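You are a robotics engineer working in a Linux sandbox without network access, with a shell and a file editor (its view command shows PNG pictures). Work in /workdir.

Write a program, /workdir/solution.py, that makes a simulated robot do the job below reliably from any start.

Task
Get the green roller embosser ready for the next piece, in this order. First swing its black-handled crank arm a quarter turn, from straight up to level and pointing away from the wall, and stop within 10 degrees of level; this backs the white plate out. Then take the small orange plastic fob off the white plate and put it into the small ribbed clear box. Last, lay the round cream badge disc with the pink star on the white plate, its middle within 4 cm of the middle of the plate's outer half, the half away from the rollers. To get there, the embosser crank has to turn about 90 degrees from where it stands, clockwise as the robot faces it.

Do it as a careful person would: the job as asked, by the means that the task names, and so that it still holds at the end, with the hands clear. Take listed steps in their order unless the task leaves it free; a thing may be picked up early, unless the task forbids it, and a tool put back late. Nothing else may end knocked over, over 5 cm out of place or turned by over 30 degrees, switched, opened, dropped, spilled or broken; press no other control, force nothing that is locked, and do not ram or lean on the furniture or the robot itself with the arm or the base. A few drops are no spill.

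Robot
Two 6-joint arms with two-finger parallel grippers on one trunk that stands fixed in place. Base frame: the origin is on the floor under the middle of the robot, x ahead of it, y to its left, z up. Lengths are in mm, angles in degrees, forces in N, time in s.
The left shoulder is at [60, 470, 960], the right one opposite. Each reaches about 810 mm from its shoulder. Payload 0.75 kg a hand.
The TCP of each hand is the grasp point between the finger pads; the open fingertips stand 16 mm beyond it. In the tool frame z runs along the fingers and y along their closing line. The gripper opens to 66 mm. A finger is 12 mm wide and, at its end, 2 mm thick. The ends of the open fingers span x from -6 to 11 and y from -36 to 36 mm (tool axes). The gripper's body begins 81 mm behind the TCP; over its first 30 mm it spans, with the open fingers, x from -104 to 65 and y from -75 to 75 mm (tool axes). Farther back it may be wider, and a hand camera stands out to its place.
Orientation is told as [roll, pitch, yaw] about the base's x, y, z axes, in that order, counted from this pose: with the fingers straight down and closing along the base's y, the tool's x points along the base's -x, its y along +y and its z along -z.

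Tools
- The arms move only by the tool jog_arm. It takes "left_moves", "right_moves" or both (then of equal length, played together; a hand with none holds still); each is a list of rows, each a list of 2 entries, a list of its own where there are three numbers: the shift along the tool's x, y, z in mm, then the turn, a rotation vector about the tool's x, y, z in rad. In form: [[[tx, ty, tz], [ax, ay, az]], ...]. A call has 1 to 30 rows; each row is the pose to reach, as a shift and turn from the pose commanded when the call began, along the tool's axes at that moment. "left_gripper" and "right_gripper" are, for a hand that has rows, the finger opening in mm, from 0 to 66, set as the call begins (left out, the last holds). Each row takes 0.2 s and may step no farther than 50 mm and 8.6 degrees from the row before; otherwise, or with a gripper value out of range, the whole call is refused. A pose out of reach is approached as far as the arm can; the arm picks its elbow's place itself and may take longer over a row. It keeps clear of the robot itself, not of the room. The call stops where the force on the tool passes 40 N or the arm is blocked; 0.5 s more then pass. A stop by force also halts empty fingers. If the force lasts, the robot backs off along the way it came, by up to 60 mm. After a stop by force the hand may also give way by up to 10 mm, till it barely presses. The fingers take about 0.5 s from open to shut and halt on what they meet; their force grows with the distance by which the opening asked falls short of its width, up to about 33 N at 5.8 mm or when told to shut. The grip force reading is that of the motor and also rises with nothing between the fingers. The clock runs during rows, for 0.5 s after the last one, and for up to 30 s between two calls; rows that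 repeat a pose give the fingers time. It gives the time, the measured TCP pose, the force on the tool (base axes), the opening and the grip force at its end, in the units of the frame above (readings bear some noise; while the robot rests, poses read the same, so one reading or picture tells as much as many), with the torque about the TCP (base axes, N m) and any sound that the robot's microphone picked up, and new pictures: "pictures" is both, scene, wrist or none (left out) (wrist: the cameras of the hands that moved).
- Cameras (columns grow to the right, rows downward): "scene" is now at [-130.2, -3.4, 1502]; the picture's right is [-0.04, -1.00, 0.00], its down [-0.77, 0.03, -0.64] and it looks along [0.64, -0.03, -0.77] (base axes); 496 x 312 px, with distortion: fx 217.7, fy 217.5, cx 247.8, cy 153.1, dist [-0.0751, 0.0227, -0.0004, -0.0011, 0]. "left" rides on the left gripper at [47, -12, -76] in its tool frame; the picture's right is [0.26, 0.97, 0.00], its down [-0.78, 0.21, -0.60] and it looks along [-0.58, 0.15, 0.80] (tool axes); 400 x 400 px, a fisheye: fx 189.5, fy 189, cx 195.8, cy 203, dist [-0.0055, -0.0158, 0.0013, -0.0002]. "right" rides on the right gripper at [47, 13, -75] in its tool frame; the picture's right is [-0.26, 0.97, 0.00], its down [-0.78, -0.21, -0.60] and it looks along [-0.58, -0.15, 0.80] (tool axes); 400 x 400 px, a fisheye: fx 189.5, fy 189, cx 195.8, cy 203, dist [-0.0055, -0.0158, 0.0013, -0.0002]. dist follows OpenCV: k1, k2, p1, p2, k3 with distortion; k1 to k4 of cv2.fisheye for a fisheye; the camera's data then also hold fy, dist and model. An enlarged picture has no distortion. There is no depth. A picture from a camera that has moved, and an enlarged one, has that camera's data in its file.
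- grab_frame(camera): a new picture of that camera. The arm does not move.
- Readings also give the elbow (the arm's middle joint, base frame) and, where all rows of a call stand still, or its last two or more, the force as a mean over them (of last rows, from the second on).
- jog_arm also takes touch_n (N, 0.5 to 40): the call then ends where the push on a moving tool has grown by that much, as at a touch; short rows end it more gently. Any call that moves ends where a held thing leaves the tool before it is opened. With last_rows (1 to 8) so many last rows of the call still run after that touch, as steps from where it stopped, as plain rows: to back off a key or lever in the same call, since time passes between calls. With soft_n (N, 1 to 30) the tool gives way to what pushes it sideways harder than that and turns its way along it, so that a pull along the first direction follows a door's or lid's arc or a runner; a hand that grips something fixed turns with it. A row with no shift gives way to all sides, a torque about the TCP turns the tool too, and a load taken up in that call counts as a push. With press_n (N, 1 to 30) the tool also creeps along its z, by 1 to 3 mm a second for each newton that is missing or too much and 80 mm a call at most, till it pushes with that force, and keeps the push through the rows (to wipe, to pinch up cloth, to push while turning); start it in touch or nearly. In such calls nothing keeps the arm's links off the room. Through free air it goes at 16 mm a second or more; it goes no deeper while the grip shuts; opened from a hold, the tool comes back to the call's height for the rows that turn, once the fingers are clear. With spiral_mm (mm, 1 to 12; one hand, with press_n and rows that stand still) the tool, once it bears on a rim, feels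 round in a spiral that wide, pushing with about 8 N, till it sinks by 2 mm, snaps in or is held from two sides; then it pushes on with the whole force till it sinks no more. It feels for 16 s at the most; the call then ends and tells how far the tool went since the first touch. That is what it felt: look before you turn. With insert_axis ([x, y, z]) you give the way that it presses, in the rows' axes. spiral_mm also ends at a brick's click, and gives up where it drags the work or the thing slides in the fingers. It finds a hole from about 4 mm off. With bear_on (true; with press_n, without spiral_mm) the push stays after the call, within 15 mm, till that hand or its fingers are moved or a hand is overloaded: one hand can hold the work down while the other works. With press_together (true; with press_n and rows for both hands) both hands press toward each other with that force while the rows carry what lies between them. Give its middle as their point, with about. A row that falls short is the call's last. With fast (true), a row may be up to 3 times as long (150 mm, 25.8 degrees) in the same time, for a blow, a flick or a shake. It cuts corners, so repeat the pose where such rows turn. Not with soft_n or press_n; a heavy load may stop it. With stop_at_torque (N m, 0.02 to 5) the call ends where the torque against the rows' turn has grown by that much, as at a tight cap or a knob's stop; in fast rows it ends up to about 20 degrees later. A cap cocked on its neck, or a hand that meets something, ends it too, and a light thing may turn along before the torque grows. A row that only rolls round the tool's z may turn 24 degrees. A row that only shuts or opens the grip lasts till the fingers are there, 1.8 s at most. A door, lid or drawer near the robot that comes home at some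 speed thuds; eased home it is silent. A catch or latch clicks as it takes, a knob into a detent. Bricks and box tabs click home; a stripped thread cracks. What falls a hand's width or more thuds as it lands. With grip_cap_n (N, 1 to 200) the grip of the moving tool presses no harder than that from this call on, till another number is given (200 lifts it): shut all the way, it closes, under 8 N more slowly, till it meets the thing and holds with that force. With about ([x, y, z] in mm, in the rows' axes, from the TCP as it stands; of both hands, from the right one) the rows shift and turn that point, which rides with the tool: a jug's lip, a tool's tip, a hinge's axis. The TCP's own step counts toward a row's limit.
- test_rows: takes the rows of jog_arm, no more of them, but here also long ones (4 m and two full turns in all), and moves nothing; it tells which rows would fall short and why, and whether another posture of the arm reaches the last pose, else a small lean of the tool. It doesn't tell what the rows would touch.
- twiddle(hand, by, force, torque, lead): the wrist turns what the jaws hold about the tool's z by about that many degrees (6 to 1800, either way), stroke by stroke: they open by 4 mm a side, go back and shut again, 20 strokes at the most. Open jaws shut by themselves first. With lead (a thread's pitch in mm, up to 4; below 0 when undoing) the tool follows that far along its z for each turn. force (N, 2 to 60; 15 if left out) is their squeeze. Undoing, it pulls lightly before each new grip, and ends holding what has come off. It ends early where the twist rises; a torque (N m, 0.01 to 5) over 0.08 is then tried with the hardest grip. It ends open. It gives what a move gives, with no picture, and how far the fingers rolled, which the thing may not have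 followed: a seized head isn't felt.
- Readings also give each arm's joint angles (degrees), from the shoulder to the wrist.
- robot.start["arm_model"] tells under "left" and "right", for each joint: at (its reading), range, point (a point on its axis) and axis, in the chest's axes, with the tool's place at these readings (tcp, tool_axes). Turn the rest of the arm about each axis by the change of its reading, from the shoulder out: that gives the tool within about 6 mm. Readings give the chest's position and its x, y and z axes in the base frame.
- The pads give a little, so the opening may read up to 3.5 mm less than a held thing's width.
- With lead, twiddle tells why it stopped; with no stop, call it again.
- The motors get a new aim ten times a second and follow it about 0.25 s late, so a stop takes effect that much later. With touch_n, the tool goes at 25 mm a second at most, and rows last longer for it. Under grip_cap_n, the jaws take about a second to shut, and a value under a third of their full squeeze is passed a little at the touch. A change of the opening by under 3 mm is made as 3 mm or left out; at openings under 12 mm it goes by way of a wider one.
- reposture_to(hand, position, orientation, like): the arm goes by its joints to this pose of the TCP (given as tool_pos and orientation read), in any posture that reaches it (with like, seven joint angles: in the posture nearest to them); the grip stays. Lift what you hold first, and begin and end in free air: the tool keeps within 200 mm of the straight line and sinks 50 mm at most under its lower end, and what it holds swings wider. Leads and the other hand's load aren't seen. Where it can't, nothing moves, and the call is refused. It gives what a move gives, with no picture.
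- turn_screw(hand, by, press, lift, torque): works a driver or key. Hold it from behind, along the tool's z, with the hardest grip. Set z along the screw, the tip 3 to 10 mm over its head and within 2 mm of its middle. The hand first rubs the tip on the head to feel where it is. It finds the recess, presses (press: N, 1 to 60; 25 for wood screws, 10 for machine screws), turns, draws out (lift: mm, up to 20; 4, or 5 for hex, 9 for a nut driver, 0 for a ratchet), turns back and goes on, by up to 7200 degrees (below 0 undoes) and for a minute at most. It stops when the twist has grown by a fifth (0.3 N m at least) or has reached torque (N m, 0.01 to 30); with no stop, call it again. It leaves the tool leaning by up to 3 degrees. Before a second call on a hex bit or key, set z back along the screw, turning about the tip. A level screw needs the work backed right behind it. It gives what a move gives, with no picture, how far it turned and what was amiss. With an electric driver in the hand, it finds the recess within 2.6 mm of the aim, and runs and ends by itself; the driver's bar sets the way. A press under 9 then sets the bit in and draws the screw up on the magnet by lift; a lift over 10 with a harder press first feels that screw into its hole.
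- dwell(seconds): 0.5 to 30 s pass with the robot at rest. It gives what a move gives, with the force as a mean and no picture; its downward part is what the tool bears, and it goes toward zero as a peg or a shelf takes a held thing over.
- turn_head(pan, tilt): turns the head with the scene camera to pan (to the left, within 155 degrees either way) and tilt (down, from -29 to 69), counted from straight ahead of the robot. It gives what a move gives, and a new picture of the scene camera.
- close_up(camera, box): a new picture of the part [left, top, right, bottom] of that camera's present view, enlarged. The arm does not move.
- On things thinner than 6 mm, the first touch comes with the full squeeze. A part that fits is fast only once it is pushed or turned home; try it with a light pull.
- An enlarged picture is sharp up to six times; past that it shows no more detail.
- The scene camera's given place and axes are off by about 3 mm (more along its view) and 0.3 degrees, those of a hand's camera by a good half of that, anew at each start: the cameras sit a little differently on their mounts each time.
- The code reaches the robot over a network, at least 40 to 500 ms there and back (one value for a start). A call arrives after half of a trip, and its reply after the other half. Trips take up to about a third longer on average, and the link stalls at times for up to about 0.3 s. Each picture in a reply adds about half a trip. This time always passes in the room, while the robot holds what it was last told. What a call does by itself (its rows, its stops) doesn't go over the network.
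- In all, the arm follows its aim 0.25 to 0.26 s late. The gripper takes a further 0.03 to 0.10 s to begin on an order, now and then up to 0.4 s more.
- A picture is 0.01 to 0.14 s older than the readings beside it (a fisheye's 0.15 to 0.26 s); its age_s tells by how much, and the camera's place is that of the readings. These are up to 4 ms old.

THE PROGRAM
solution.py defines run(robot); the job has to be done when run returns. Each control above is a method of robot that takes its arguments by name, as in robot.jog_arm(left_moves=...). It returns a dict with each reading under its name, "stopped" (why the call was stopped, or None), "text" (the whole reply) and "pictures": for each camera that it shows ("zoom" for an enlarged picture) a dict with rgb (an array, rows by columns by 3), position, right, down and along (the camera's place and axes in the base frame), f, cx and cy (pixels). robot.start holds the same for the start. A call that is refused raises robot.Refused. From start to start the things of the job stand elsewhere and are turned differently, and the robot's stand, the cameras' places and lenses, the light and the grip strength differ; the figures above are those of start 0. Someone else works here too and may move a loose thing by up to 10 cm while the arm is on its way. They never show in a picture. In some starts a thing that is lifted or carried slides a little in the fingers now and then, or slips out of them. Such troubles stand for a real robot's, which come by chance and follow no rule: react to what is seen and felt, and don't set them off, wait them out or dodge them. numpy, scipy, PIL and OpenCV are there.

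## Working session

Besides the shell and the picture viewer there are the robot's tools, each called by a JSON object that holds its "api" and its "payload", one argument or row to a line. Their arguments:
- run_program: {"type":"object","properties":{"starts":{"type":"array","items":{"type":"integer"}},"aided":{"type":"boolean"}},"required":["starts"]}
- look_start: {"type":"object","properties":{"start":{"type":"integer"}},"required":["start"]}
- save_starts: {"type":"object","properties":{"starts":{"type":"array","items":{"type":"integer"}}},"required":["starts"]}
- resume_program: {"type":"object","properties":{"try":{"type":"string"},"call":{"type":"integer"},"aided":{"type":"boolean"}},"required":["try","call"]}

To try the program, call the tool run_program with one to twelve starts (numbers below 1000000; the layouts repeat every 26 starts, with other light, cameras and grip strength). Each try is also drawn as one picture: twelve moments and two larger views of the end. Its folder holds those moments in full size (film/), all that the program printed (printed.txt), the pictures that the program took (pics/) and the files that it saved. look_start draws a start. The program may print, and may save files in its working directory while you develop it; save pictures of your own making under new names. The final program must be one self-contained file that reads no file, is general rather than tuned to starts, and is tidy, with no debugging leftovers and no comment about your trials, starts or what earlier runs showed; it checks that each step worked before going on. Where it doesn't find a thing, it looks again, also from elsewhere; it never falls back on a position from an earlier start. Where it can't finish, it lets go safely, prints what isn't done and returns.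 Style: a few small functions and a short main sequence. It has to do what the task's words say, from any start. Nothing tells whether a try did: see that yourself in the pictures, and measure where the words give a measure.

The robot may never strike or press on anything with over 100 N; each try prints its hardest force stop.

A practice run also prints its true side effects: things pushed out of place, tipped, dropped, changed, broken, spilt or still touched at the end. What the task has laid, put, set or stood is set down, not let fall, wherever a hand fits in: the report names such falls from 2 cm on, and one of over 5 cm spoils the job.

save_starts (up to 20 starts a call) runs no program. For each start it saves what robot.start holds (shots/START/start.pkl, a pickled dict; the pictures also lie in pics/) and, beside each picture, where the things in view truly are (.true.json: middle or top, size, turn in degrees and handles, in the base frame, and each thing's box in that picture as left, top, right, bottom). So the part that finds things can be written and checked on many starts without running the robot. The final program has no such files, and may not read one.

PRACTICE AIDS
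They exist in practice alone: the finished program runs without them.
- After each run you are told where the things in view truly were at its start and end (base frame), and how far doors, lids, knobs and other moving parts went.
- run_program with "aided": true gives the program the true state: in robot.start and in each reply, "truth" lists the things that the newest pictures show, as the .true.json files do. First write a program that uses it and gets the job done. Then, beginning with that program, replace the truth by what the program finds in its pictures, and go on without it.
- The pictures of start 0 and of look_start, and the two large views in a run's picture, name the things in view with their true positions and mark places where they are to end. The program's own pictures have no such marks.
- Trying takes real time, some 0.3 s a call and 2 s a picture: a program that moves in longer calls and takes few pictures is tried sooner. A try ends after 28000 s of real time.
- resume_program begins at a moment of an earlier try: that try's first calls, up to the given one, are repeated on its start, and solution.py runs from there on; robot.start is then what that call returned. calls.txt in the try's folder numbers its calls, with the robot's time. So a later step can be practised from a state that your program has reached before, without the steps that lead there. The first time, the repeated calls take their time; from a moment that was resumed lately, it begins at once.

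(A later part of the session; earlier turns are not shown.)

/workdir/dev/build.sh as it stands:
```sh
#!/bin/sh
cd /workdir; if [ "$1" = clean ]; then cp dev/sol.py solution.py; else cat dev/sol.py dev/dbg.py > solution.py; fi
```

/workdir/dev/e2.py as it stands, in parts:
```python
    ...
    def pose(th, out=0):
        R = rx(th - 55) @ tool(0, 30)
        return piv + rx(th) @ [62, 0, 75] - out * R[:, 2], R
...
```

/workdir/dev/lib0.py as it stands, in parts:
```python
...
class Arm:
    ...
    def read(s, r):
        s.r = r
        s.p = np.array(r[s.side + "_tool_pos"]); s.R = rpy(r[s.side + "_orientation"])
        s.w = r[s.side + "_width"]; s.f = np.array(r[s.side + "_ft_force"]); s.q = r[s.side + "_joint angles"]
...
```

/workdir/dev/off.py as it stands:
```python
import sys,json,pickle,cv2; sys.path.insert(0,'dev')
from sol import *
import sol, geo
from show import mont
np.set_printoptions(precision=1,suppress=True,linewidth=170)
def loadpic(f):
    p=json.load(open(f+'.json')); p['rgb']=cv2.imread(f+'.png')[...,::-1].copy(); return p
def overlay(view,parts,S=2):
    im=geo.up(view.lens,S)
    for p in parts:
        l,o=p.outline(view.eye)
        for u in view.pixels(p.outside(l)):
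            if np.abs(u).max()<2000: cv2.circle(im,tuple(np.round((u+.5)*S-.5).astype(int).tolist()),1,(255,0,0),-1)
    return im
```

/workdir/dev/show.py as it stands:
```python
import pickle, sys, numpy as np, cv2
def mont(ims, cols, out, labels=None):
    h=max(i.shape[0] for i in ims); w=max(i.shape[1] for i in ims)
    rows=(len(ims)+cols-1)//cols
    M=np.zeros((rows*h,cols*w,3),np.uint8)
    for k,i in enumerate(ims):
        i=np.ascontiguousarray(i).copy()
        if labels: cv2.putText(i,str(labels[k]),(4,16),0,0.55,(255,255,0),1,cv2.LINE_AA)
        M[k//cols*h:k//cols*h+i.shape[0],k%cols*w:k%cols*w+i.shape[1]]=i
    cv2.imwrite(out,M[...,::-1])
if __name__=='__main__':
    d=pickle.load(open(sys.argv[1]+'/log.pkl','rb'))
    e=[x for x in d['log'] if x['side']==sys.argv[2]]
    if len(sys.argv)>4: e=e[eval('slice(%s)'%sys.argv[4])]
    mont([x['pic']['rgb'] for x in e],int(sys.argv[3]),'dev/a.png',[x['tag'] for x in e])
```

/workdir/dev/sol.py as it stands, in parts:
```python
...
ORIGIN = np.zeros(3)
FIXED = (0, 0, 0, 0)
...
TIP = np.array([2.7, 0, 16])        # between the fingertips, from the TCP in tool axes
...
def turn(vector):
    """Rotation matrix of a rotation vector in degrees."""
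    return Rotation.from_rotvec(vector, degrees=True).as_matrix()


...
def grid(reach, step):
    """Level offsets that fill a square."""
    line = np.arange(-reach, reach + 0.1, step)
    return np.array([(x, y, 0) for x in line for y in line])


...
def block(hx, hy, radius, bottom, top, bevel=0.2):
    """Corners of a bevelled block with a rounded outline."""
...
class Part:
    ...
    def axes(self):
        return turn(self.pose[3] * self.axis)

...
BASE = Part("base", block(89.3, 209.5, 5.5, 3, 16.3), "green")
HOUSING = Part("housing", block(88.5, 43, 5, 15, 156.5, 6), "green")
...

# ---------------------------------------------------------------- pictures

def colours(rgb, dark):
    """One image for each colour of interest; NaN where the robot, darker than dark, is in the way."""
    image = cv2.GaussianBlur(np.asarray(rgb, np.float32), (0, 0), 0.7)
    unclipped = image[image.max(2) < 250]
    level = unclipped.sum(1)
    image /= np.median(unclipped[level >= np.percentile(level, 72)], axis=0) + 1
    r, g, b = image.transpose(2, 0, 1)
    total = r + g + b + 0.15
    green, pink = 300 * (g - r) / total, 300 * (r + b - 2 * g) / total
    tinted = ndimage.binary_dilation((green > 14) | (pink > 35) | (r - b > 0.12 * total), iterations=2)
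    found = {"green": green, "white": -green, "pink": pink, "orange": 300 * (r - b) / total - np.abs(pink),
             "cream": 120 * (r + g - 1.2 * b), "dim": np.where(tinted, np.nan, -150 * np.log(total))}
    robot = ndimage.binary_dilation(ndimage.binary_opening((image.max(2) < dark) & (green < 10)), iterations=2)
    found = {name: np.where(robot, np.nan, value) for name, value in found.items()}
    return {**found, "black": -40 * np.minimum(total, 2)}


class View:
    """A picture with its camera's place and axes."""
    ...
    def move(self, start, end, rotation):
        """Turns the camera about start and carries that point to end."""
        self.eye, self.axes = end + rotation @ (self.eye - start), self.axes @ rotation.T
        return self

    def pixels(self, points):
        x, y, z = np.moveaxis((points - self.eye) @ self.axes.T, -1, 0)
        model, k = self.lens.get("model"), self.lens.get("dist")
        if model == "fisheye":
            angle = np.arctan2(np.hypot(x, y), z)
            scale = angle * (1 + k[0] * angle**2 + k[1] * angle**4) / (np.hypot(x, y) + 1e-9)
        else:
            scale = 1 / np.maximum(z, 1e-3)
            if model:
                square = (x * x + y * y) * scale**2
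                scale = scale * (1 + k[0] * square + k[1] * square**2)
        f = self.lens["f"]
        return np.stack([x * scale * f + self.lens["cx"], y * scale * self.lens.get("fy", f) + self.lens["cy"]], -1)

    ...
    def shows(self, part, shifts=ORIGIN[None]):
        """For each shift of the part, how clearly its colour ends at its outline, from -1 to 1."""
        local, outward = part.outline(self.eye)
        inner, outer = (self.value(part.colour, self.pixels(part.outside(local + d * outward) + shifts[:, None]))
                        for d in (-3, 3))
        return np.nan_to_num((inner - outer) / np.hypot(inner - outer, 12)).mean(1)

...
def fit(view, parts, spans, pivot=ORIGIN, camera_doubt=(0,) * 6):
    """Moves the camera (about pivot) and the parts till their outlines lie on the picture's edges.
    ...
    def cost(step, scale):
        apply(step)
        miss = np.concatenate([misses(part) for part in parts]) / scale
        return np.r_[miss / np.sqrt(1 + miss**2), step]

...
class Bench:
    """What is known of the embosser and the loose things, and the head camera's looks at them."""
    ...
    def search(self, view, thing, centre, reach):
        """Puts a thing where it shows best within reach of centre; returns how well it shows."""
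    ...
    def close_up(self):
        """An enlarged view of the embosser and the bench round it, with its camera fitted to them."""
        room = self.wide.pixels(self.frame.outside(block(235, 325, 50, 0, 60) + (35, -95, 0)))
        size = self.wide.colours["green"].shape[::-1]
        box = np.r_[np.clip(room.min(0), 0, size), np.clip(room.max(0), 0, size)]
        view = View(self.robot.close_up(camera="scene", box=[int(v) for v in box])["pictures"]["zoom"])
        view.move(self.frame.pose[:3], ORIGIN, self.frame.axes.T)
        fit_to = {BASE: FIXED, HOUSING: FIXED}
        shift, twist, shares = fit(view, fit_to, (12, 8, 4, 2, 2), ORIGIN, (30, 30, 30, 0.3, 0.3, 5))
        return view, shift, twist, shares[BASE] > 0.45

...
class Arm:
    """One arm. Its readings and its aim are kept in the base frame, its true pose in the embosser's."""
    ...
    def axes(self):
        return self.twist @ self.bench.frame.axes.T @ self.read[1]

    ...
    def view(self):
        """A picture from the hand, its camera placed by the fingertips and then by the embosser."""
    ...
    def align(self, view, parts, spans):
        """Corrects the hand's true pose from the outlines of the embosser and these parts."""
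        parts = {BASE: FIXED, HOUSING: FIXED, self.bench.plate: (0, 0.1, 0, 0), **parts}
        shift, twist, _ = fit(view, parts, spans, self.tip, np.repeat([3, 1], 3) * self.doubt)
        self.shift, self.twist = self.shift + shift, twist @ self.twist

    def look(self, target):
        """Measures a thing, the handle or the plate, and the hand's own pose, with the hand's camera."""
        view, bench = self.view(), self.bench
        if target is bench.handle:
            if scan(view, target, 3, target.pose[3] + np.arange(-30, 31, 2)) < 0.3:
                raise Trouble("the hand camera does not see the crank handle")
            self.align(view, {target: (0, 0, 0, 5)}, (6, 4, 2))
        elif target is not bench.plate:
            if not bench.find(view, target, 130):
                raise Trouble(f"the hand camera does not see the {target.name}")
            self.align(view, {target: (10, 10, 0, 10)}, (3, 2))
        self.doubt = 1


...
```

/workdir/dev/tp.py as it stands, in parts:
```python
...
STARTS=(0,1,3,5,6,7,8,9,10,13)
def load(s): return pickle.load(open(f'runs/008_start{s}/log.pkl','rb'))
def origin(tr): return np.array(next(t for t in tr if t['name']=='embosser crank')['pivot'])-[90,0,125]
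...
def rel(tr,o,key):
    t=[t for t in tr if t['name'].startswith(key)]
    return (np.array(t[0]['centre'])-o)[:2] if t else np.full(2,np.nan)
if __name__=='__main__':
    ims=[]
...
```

View /workdir/dev/a.png

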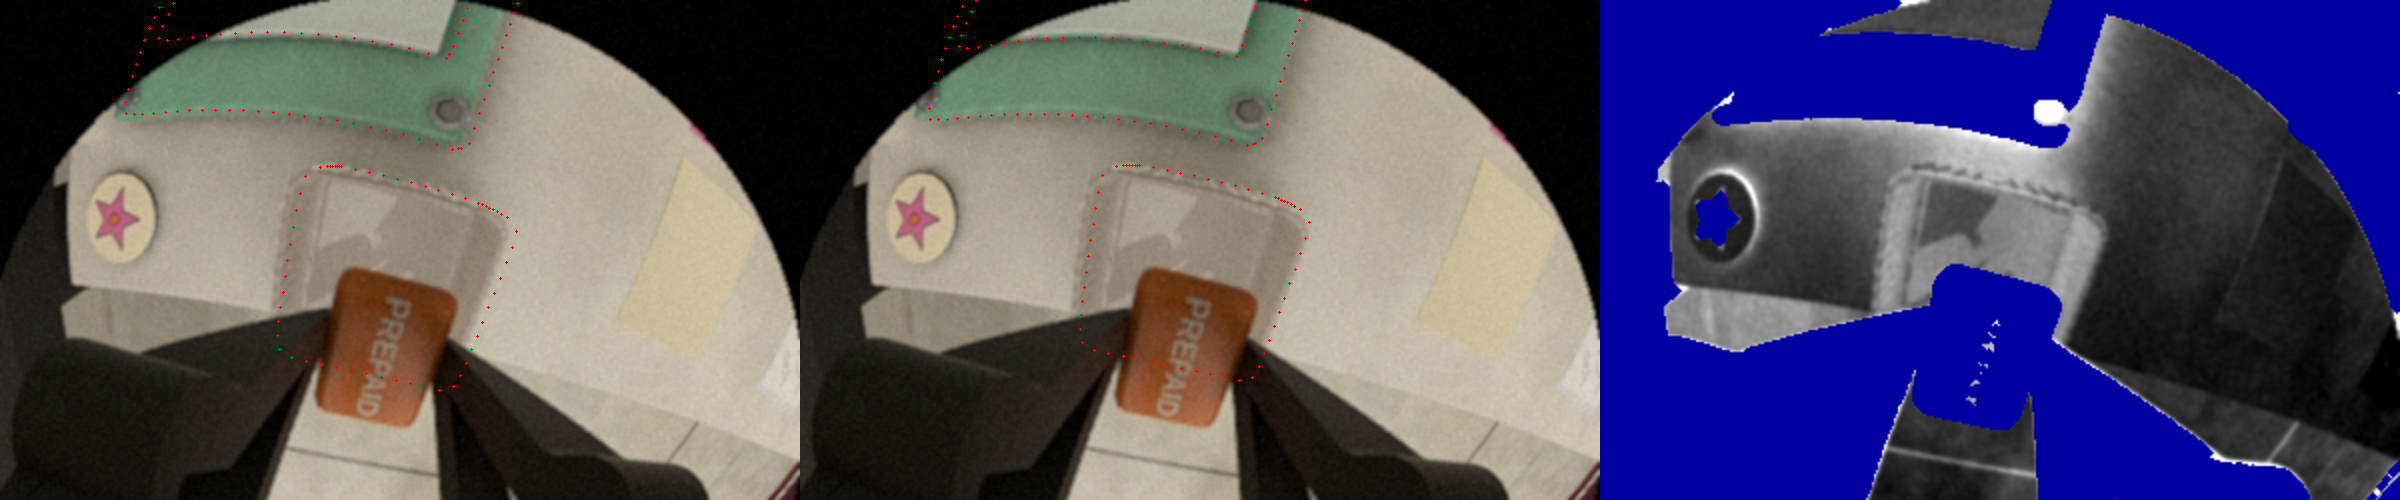

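```bash
cd /workdir; cat > dev/tb.py <<'E'
from off import *
from tp import load,origin,rel,STARTS
def views():
    for s in STARTS:
        d=load(s); o=origin(d['truth']); tw={'left':np.eye(3),'right':np.eye(3)}
        for e in d['log']:
            if e['tag'] not in('zoom','over','rover','box','box2','rbox','over2'): continue
            b=Bench(None); b.plate.pose[1]=-55
            v=View(e['pic'],0 if e['tag']=='zoom' else .3).move(o,ORIGIN,np.eye(3)); P={BASE:FIXED,HOUSING:FIXED,b.plate:FIXED}
            if e['tag']=='zoom': fit(v,P,(6,4,2),ORIGIN,(9,9,9,.3,.3,.3))
            else:
                piv=e['p']-o; v.move(piv,piv,tw[e['side']]); first=e['tag'] in('over','rover')
                sh,t,_=fit(v,P,(24,16,12,8,4,2)[0 if first else 1:],piv,np.repeat([3,1],3)*(5 if first else 2.5))
                if first: tw[e['side']]=t
            t=[t for t in e['truth'] if t['name'].startswith('rib')]
            if t and e['tag'] not in('over','rover'): yield s,e['tag'],v,b,np.r_[rel(e['truth'],o,'rib'),0,t[0]['yaw']+90]
    p=loadpic('runs/009_start5/pics/060_left'); b=Bench(None); b.frame.pose=np.array([370.7,346.4,794.6,-0.2]); b.plate.pose[1]=-83.1
    tip=np.array([72.4,-271.8,103.2]); v=View(p,0.3).move(b.frame.pose[:3],ORIGIN,b.frame.axes.T).move(tip-[-2,-7.2,-4.5],tip,turn([-0.9,0.9,1.4]))
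    fit(v,{BASE:FIXED,b.plate:FIXED},(16,12,8,4,2),tip,np.repeat([3,1],3)*2.5)
    yield 5,'held',v,b,np.array([70,-275,0,0.])
if __name__=='__main__':
    V=list(views())
    for a,k,blur in ((1,0,0),(1,1.5,1),(0.7,2.5,1),(0.4,3.5,1.2),(0,4,1.5)):
        rows=[]
        for s,tag,v,b,true in V:
            v.colours.setdefault('dim0',v.colours['dim']); pk=v.colours['pink']
            if blur: pk=cv2.GaussianBlur(np.clip(np.nan_to_num(pk),-10,15),(0,0),blur)
            v.colours['dim']=a*v.colours['dim0']+k*pk
            sc=b.search(v,b.box,true,0); fit(v,{b.box:(10,10,0,20)},(5,3,2)); err=b.box.pose-true
            fa=0
            for sp in grid(128,32):
                if np.abs(sp).max()>40: fa=max(fa,b.search(v,b.box,true[:3]+sp,0))
            rows.append((tag,sc,fa,*err[[0,1,3]]))
        print('weights',a,k,blur)
        for tag in ('zoom','over2','box','box2','rbox','held'):
            r=np.array([x[1:] for x in rows if x[0]==tag]); print('  ',tag.ljust(6),'score min %.2f med %.2f  false max %.2f'%(r[:,0].min(),np.median(r[:,0]),r[:,1].max()),'err med',np.median(r[:,2:],0),'mad',np.median(np.abs(r[:,2:]-np.median(r[:,2:],0)),0))
E
time python3 dev/tb.py
```

```text
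weights 1 0 0
   zoom   score min 0.84 med 0.91  false max 0.41 err med [1.4 1.1 0.8] mad [0.2 0.3 0.3]
   over2  score min 0.84 med 0.89  false max 0.45 err med [-0.8 -0.1 -0.7] mad [0.1 0.2 0.2]
   box    score min 0.55 med 0.79  false max 0.43 err med [-0.7  0.5 -0.4] mad [0.3 0.3 0.5]
   box2   score min 0.26 med 0.52  false max 0.43 err med [ 0.2 -0.4 -0.4] mad [1.9 2.8 0.5]
   rbox   score min 0.55 med 0.57  false max 0.40 err med [-0.5 -0.7 -0. ] mad [0.8 1.2 0.3]
   held   score min 0.44 med 0.44  false max 0.39 err med [-3.9 -2.9 -0.1] mad [0. 0. 0.]
weights 1 1.5 1
   zoom   score min 0.87 med 0.92  false max 0.46 err med [1.4 1.1 0.7] mad [0.1 0.3 0.2]
   over2  score min 0.85 med 0.90  false max 0.45 err med [-0.7 -0.2 -0.9] mad [0.1 0.2 0.2]
   box    score min 0.60 med 0.81  false max 0.44 err med [-0.7  0.4 -0.3] mad [0.3 0.4 0.5]
   box2   score min 0.25 med 0.57  false max 0.42 err med [-0.2 -0.4 -0.6] mad [1.8 3.  0.5]
   rbox   score min 0.58 med 0.61  false max 0.40 err med [-0.4 -0.7 -0. ] mad [0.7 1.1 0.3]
   held   score min 0.53 med 0.53  false max 0.37 err med [-1.  -3.  -1.2] mad [0. 0. 0.]
weights 0.7 2.5 1
   zoom   score min 0.84 med 0.87  false max 0.44 err med [1.5 1.1 0.8] mad [0.1 0.2 0.2]
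   over2  score min 0.80 med 0.84  false max 0.40 err med [-0.6 -0.3 -0.8] mad [0.1 0.2 0.2]
   box    score min 0.62 med 0.79  false max 0.42 err med [-0.6  0.3 -0.3] mad [0.2 0.4 0.4]
   box2   score min 0.21 med 0.58  false max 0.38 err med [-0.5 -0.4 -0.2] mad [1.6 2.9 0.4]
   rbox   score min 0.58 med 0.59  false max 0.35 err med [-0.4  0.1 -0. ] mad [0.8 1.2 0.3]
   held   score min 0.55 med 0.55  false max 0.31 err med [-3.9 -3.1  0.1] mad [0. 0. 0.]
weights 0.4 3.5 1.2
   zoom   score min 0.73 med 0.78  false max 0.39 err med [1.6 1.  0.9] mad [0.2 0.3 0.2]
   over2  score min 0.70 med 0.72  false max 0.29 err med [-0.6 -0.3 -0.8] mad [0.1 0.2 0.2]
   box    score min 0.49 med 0.68  false max 0.37 err med [-0.3  0.1 -0.5] mad [0.4 0.5 0.2]
   box2   score min 0.18 med 0.57  false max 0.37 err med [-0.5 -0.3  0.3] mad [1.5 2.3 0.5]
   rbox   score min 0.54 med 0.57  false max 0.33 err med [-0.4  0.1  0. ] mad [0.9 1.2 0.2]
   held   score min 0.53 med 0.53  false max 0.20 err med [-3.9 -3.2  0.3] mad [0. 0. 0.]
weights 0 4 1.5
   zoom   score min 0.31 med 0.39  false max 0.29 err med [ 6.7 -1.  -1.6] mad [0.7 1.2 0.5]
   over2  score min 0.21 med 0.26  false max 0.23 err med [ 2.8 -2.  -0.3] mad [1.5 3.5 1.2]
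   box    score min 0.22 med 0.31  false max 0.36 err med [-0.9 -3.   0.3] mad [1.1 2.9 0.4]
   box2   score min 0.16 med 0.33  false max 0.25 err med [ 0.1 -0.4 -0.4] mad [2.3 2.7 0.8]
   rbox   score min 0.33 med 0.36  false max 0.35 err med [-1.9  0.6  0.5] mad [1.5 1.9 0.7]
   held   score min 0.37 med 0.37  false max 0.24 err med [-4.7 -3.5  2.8] mad [0. 0. 0.]
real	1m59.991s
user	1m59.470s
sys	0m0.632s
```

```bash
cd /workdir; python3 - <<'E'
s=open('dev/sol.py').read()
s=s.replace('''    found = {"green": green, "white": -green, "pink": pink, "orange": 300 * (r - b) / total - np.abs(pink),
             "cream": 120 * (r + g - 1.2 * b), "dim": np.where(tinted, np.nan, -150 * np.log(total))}''','''    smoky = 3 * cv2.GaussianBlur(np.clip(pink, -10, 15), (0, 0), 1) - 90 * np.log(total)
    found = {"green": green, "white": -green, "pink": pink, "orange": 300 * (r - b) / total - np.abs(pink),
             "cream": 120 * (r + g - 1.2 * b), "smoky": np.where(tinted, np.nan, smoky)}''').replace('"dim"','"smoky"')
open('dev/sol.py','w').write(s)
E
cat > dev/tb2.py <<'E'
from tb import *
ims=[];lab=[]
for s,tag,v,b,true in views():
    if tag in('box2','held'):
        sc=b.search(v,b.box,true,32); fit(v,{b.box:(10,10,0,20)},(5,3,2)); e1=b.box.pose-true
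        sh,tw,shares=fit(v,{BASE:FIXED,b.plate:FIXED,b.box:(10,10,0,10)},(3,2),v.eye+100*v.axes[2],np.repeat([3,1],3)*2.5)
        print(s,tag,round(float(sc),2),true,e1,b.box.pose-true,sh,round(shares[b.box],2))
        ims.append(overlay(v,[BASE,b.box])[0:440,140:700]); lab.append(s)
mont(ims[-9:],3,'dev/a.png',lab[-9:])
E
python3 dev/tb2.py
```

```text
0 box2 0.7 [  70. -275.    0.    0.] [-0.6  0.7  0.  -0.5] [0.1 0.6 0.  0.1] [0.6 1.2 0.1] 0.7
1 box2 0.5 [ 133. -271.    0.    1.] [37.8  2.5  0.  -1. ] [37.9  2.1  0.  -0.4] [0.3 0.8 0.6] 0.48
3 box2 0.52 [  70. -275.    0.    0.] [-3.8  8.4  0.  -0.4] [-3.5  8.1  0.  -0.2] [-0.   0.2  0.3] 0.33
5 box2 0.66 [  70. -275.    0.    0.] [-1.4 -3.7  0.  -0. ] [-3.7 -4.7  0.   0.3] [-1.3 -3.   2.7] 0.65
6 box2 0.72 [  70. -275.    0.    0.] [-0.6  0.7  0.  -2.9] [ 0.6 -0.2  0.  -0.5] [1.1 2.1 1.5] 0.82
7 box2 0.59 [  70. -275.    0.    0.] [ 0.3  0.3  0.  -0.3] [-0.1  0.5  0.  -0.1] [-0.3 -1.3 -0.3] 0.65
8 box2 0.44 [  70. -275.    0.    0.] [ 3.7 -6.3  0.  -0.1] [ 2.2 -5.2  0.  -0.5] [-0.6 -0.7 -3.2] 0.62
9 box2 0.66 [  70. -275.    0.    0.] [-2.6 -4.5  0.   1.4] [-2.2 -3.8  0.   2.2] [ 0.3 -2.  -1.2] 0.58
10 box2 0.47 [ 153. -273.    0.   -2.] [ 2.7 -0.9  0.   0.3] [ 2.2 -2.1  0.  -0.1] [-1.2  0.3  1.8] 0.47
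13 box2 0.58 [  70. -275.    0.    0.] [ 0.3 -3.1  0.  -1.4] [ 0.1 -3.3  0.  -0. ] [-1.1  0.1  2.4] 0.55
5 held 0.55 [  70. -275.    0.    0.] [-4.  -3.1  0.   0.2] [-3.5 -3.4  0.   0.4] [ 1.3 -3.5 -1.3] 0.57
```

View /workdir/dev/a.png

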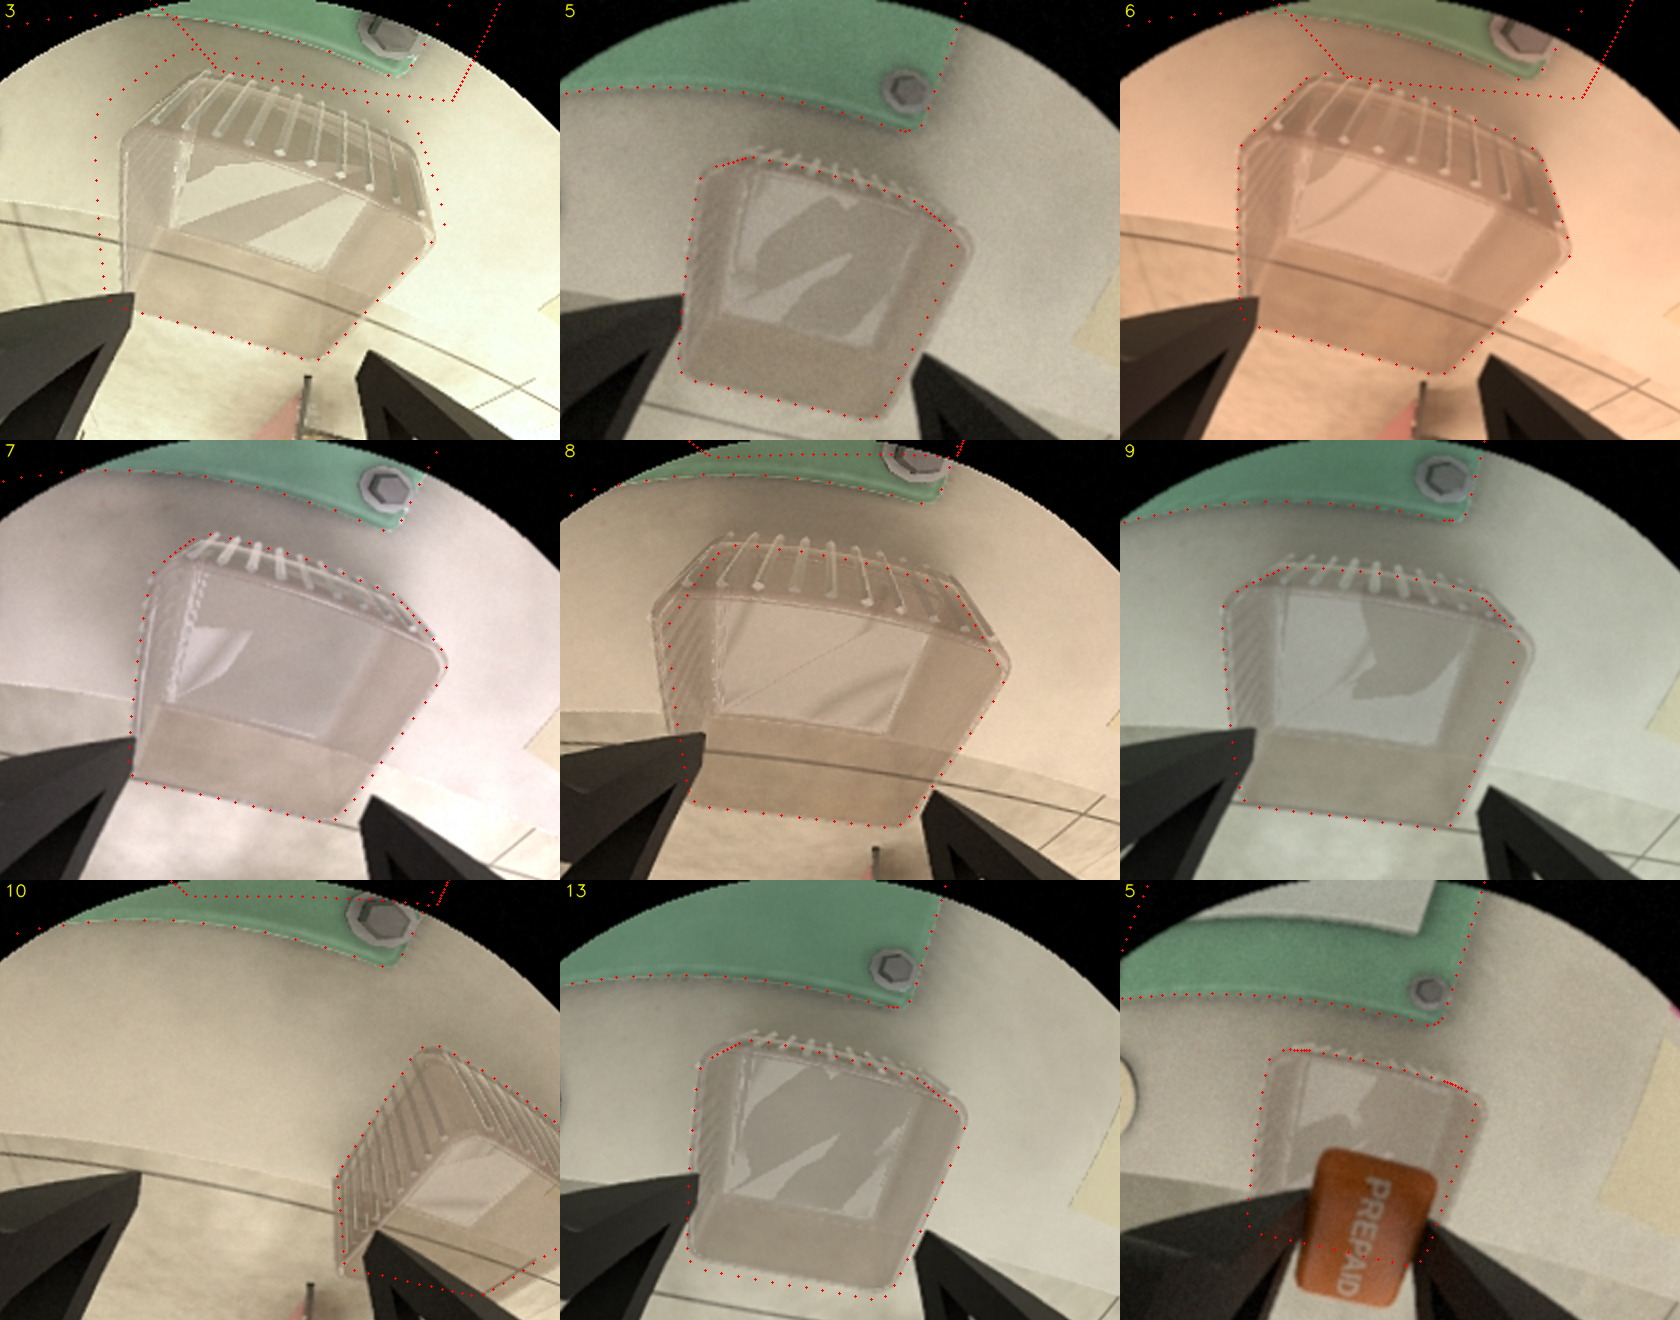

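```bash
cd /workdir; python3 - <<'E'
s=open('dev/sol.py').read()
def rep(a,b,n=1):
    global s
    assert s.count(a)>=1,a
    s=s.replace(a,b)
rep('''            scale = angle * (1 + k[0] * angle**2 + k[1] * angle**4) / (np.hypot(x, y) + 1e-9)
''','''            square = np.minimum(angle, 1.2) ** 2
            scale = angle * (1 + k[0] * square + k[1] * square**2) / (np.hypot(x, y) + 1e-9)
''')
rep("return np.r_[miss / np.sqrt(1 + miss**2), step]","return np.r_[miss / np.sqrt(1 + miss**2), 1.5 * step]")
rep('''            self.align(view, {target: (10, 10, 0, 10)}, (3, 2))''','''            self.align(view, {target: (10, 10, 0, 10)}, (10, 7, 4, 2))''')
rep("block(235, 325, 50, 0, 60) + (35, -95, 0)","np.vstack([block(235, 325, 50, 0, 50) + (35, -95, 0), (200, 0, 225)])")
open('dev/sol.py','w').write(s)
E
cat > dev/tb3.py <<'E'
from off import *
from tp import load,origin,rel,STARTS
ims=[];lab=[]
class Rb:
    def grab_frame(s,camera): return {'pictures':{camera:s.pic}}
for s in STARTS:
    d=load(s); o=origin(d['truth']); rb=Rb(); rb.start=d['start']; b=Bench(rb); b.frame.pose=np.r_[o,0.]; b.plate.pose[1]=-55
    b.fob.pose=np.array([0,-105,31,0.]); b.box.pose=np.array([70,-275,0,0.]); b.badge.pose=np.array([-90,-270,0,0.]); b.fob.seen=b.box.seen=b.badge.seen=True
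    A={k:Arm(rb,k,b) for k in('left','right')}; out=[]
    for e in d['log']:
        if e['side'] not in A: continue
        a=A[e['side']]; a.read=(e['p']+e['R']@TIP,e['R']); a.width=e['w']; rb.pic=e['pic']; tag=e['tag']
        if tag in('over','rover'): a.view(); a.doubt=1; continue
        if tag[-1] not in '23' or tag=='over2': a.doubt=2.5
        t={'cra':b.handle,'ove':b.fob,'fob':b.fob,'box':b.box,'bad':b.badge,'rfo':b.fob,'rbo':b.box}[tag[:3]]
        old=Arm.view; keep=[]
        Arm.view=lambda self:(keep.append(old(self)),keep[-1])[1]
        try: a.look(t); err=t.pose[:2]-rel(e['truth'],o,{'fob':'pre','box':'rib','badge':'pri'}[t.name]) if t is not b.handle else t.pose[3:]
        except Trouble as x: err='LOST'
        Arm.view=old; v=keep[-1]
        out.append(f"{tag}{err}{v.shows(t)[0]:.2f}z{a.shift[2]:.0f}")
        if tag=='box2': ims.append(overlay(v,[BASE,b.box])[0:440,140:700]); lab.append(s)
    print(s,' '.join(out).replace('[ ','[').replace('  ',' '))
mont(ims[1:],3,'dev/a.png',lab[1:])
E
python3 dev/tb3.py
```

```text
0 crank[-0.1]0.91z7 crank2[1.]0.89z8 over2[-0.1 0.6]0.99z2 fob[0.2 0.1]0.99z2 box[-0.7 0.2]0.82z3 box2[-0.2 0.7]0.63z3 badge[-1.3 0.3]0.94z1 badge2[-3.4 0.5]0.94z1 badge3[-0.8 1.4]0.93z1 rfob[-0.2 -0.3]0.99z2 rbox[-1.2 0.3]0.62z0
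1 crank[-0.]0.92z-4 crank2[-0.5]0.93z-2 over2[-0.1 0.8]0.99z2 fob[-0.1 0.1]0.99z0 box[-0.3 0.4]0.80z-4 box2[31.2 2.4]0.49z-3 badge[-1.5 0.1]0.93z-2 badge2[-3.  0.2]0.93z-3 badge3[-0.5 1.4]0.92z-3 rfob[-0.5 -0.7]0.99z-2 rbox[5.9 2.4]0.57z2
3 crank[0.1]0.79z4 crank2[-0.]0.70z3 over2[-0.3 0.7]0.99z4 fob[-0.1 -0.1]0.99z3 box[-1.6 0. ]0.67z6 box2[-1.2 -0.4]0.61z6 badge[-1.1 0.4]0.85z3 badge2[-2.5 0.1]0.83z2 badge3LOST0.08z3 rfob[-0.6 0.1]0.99z6 rbox[-0.3 3.2]0.65z1
5 crank[0.2]0.92z7 crank2[1.]0.92z9 over2[0.1 0.8]0.98z3 fob[0.2 0.1]0.99z2 box[-0.3 1. ]0.75z2 box2[-1.3 -1.8]0.64z4 badge[-0.9 0.2]0.94z0 badge2[-2.1 0.2]0.95z0 badge3[-3.3 -1.9]0.94z0
6 crank[-0.4]0.92z2 crank2[-0.1]0.90z4 over2[-0.1 1. ]0.98z2 fob[0.3 0.2]0.99z1 box[0.2 -0.4]0.83z-0 box2[0.8 -0.2]0.64z-0 badge[-1.3 0.7]0.83z-3 badge2[-3.8 0.7]0.91z-2 badge3[-0.4 1.2]0.94z-2 rfob[-0.3 0.3]0.99z-1 rbox[-0.6 0.2]0.63z-2
7 crank[-0.2]0.61z2 crank2[-0.1]0.66z4 over2[-0.2 0.5]0.99z1 fob[0.2 -0. ]0.99z1 box[-0.8 1.3]0.62z-0 box2[-0.3 -0.1]0.37z-1 badge[-0.5 -0. ]0.94z-2 badge2[-1.  0.9]0.94z-2 badge3[-0.6 1.2]0.93z-2 rfob[-0.7 -0.3]0.99z5 rbox[-1.3 2. ]0.58z1
8 crank[-0.2]0.90z-11 crank2[-0.1]0.90z-9 over2[0. 0.7]0.99z-1 fob[-0.1 -0.2]0.99z-1 box[0.3 -0.3]0.78z-13 box2[0.5 0.1]0.53z-13 badge[-2.2 0.2]0.87z-5 badge2[-3.9 0.9]0.91z-5 badge3[-5.  1.7]0.91z-5
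9 crank[-0.2]0.92z-5 crank2[1.4]0.90z-2 over2[0. 0.7]0.98z3 fob[0.2 0.1]0.99z2 box[-0.1 0.5]0.77z-3 box2[0.8 0.6]0.57z-4 badge[-1.3 0.1]0.94z-1 badge2[-2.5 0.1]0.94z-2 badge3[-4.7 1.7]0.92z-2
10 crank[-0.3]0.89z-10 crank2[-0.3]0.90z-8 over2[0. 0.7]0.99z1 fob[0. 0.]0.99z1 box[0. -0.4]0.82z-9 box2[0.1 -0.6]0.56z-8 badge[-1.3 0.2]0.91z-0 badge2[-3.1 0.4]0.86z-1 badge3[-0.6 1.6]0.83z-1 rfob[0.1 -0.2]0.99z1 rbox[0.3 0.7]0.58z-1
13 crank[0.]0.91z4 crank2[0.1]0.89z4 over2[-0.  0.6]0.99z2 fob[-0.2 -0.2]0.99z2 box[-0.5 0.8]0.76z1 box2[0.5 0.9]0.52z0 badge[-1.2 0.1]0.93z-0 badge2[-2.6 -0.1]0.94z-0 badge3[-1.1 1. ]0.94z0
```

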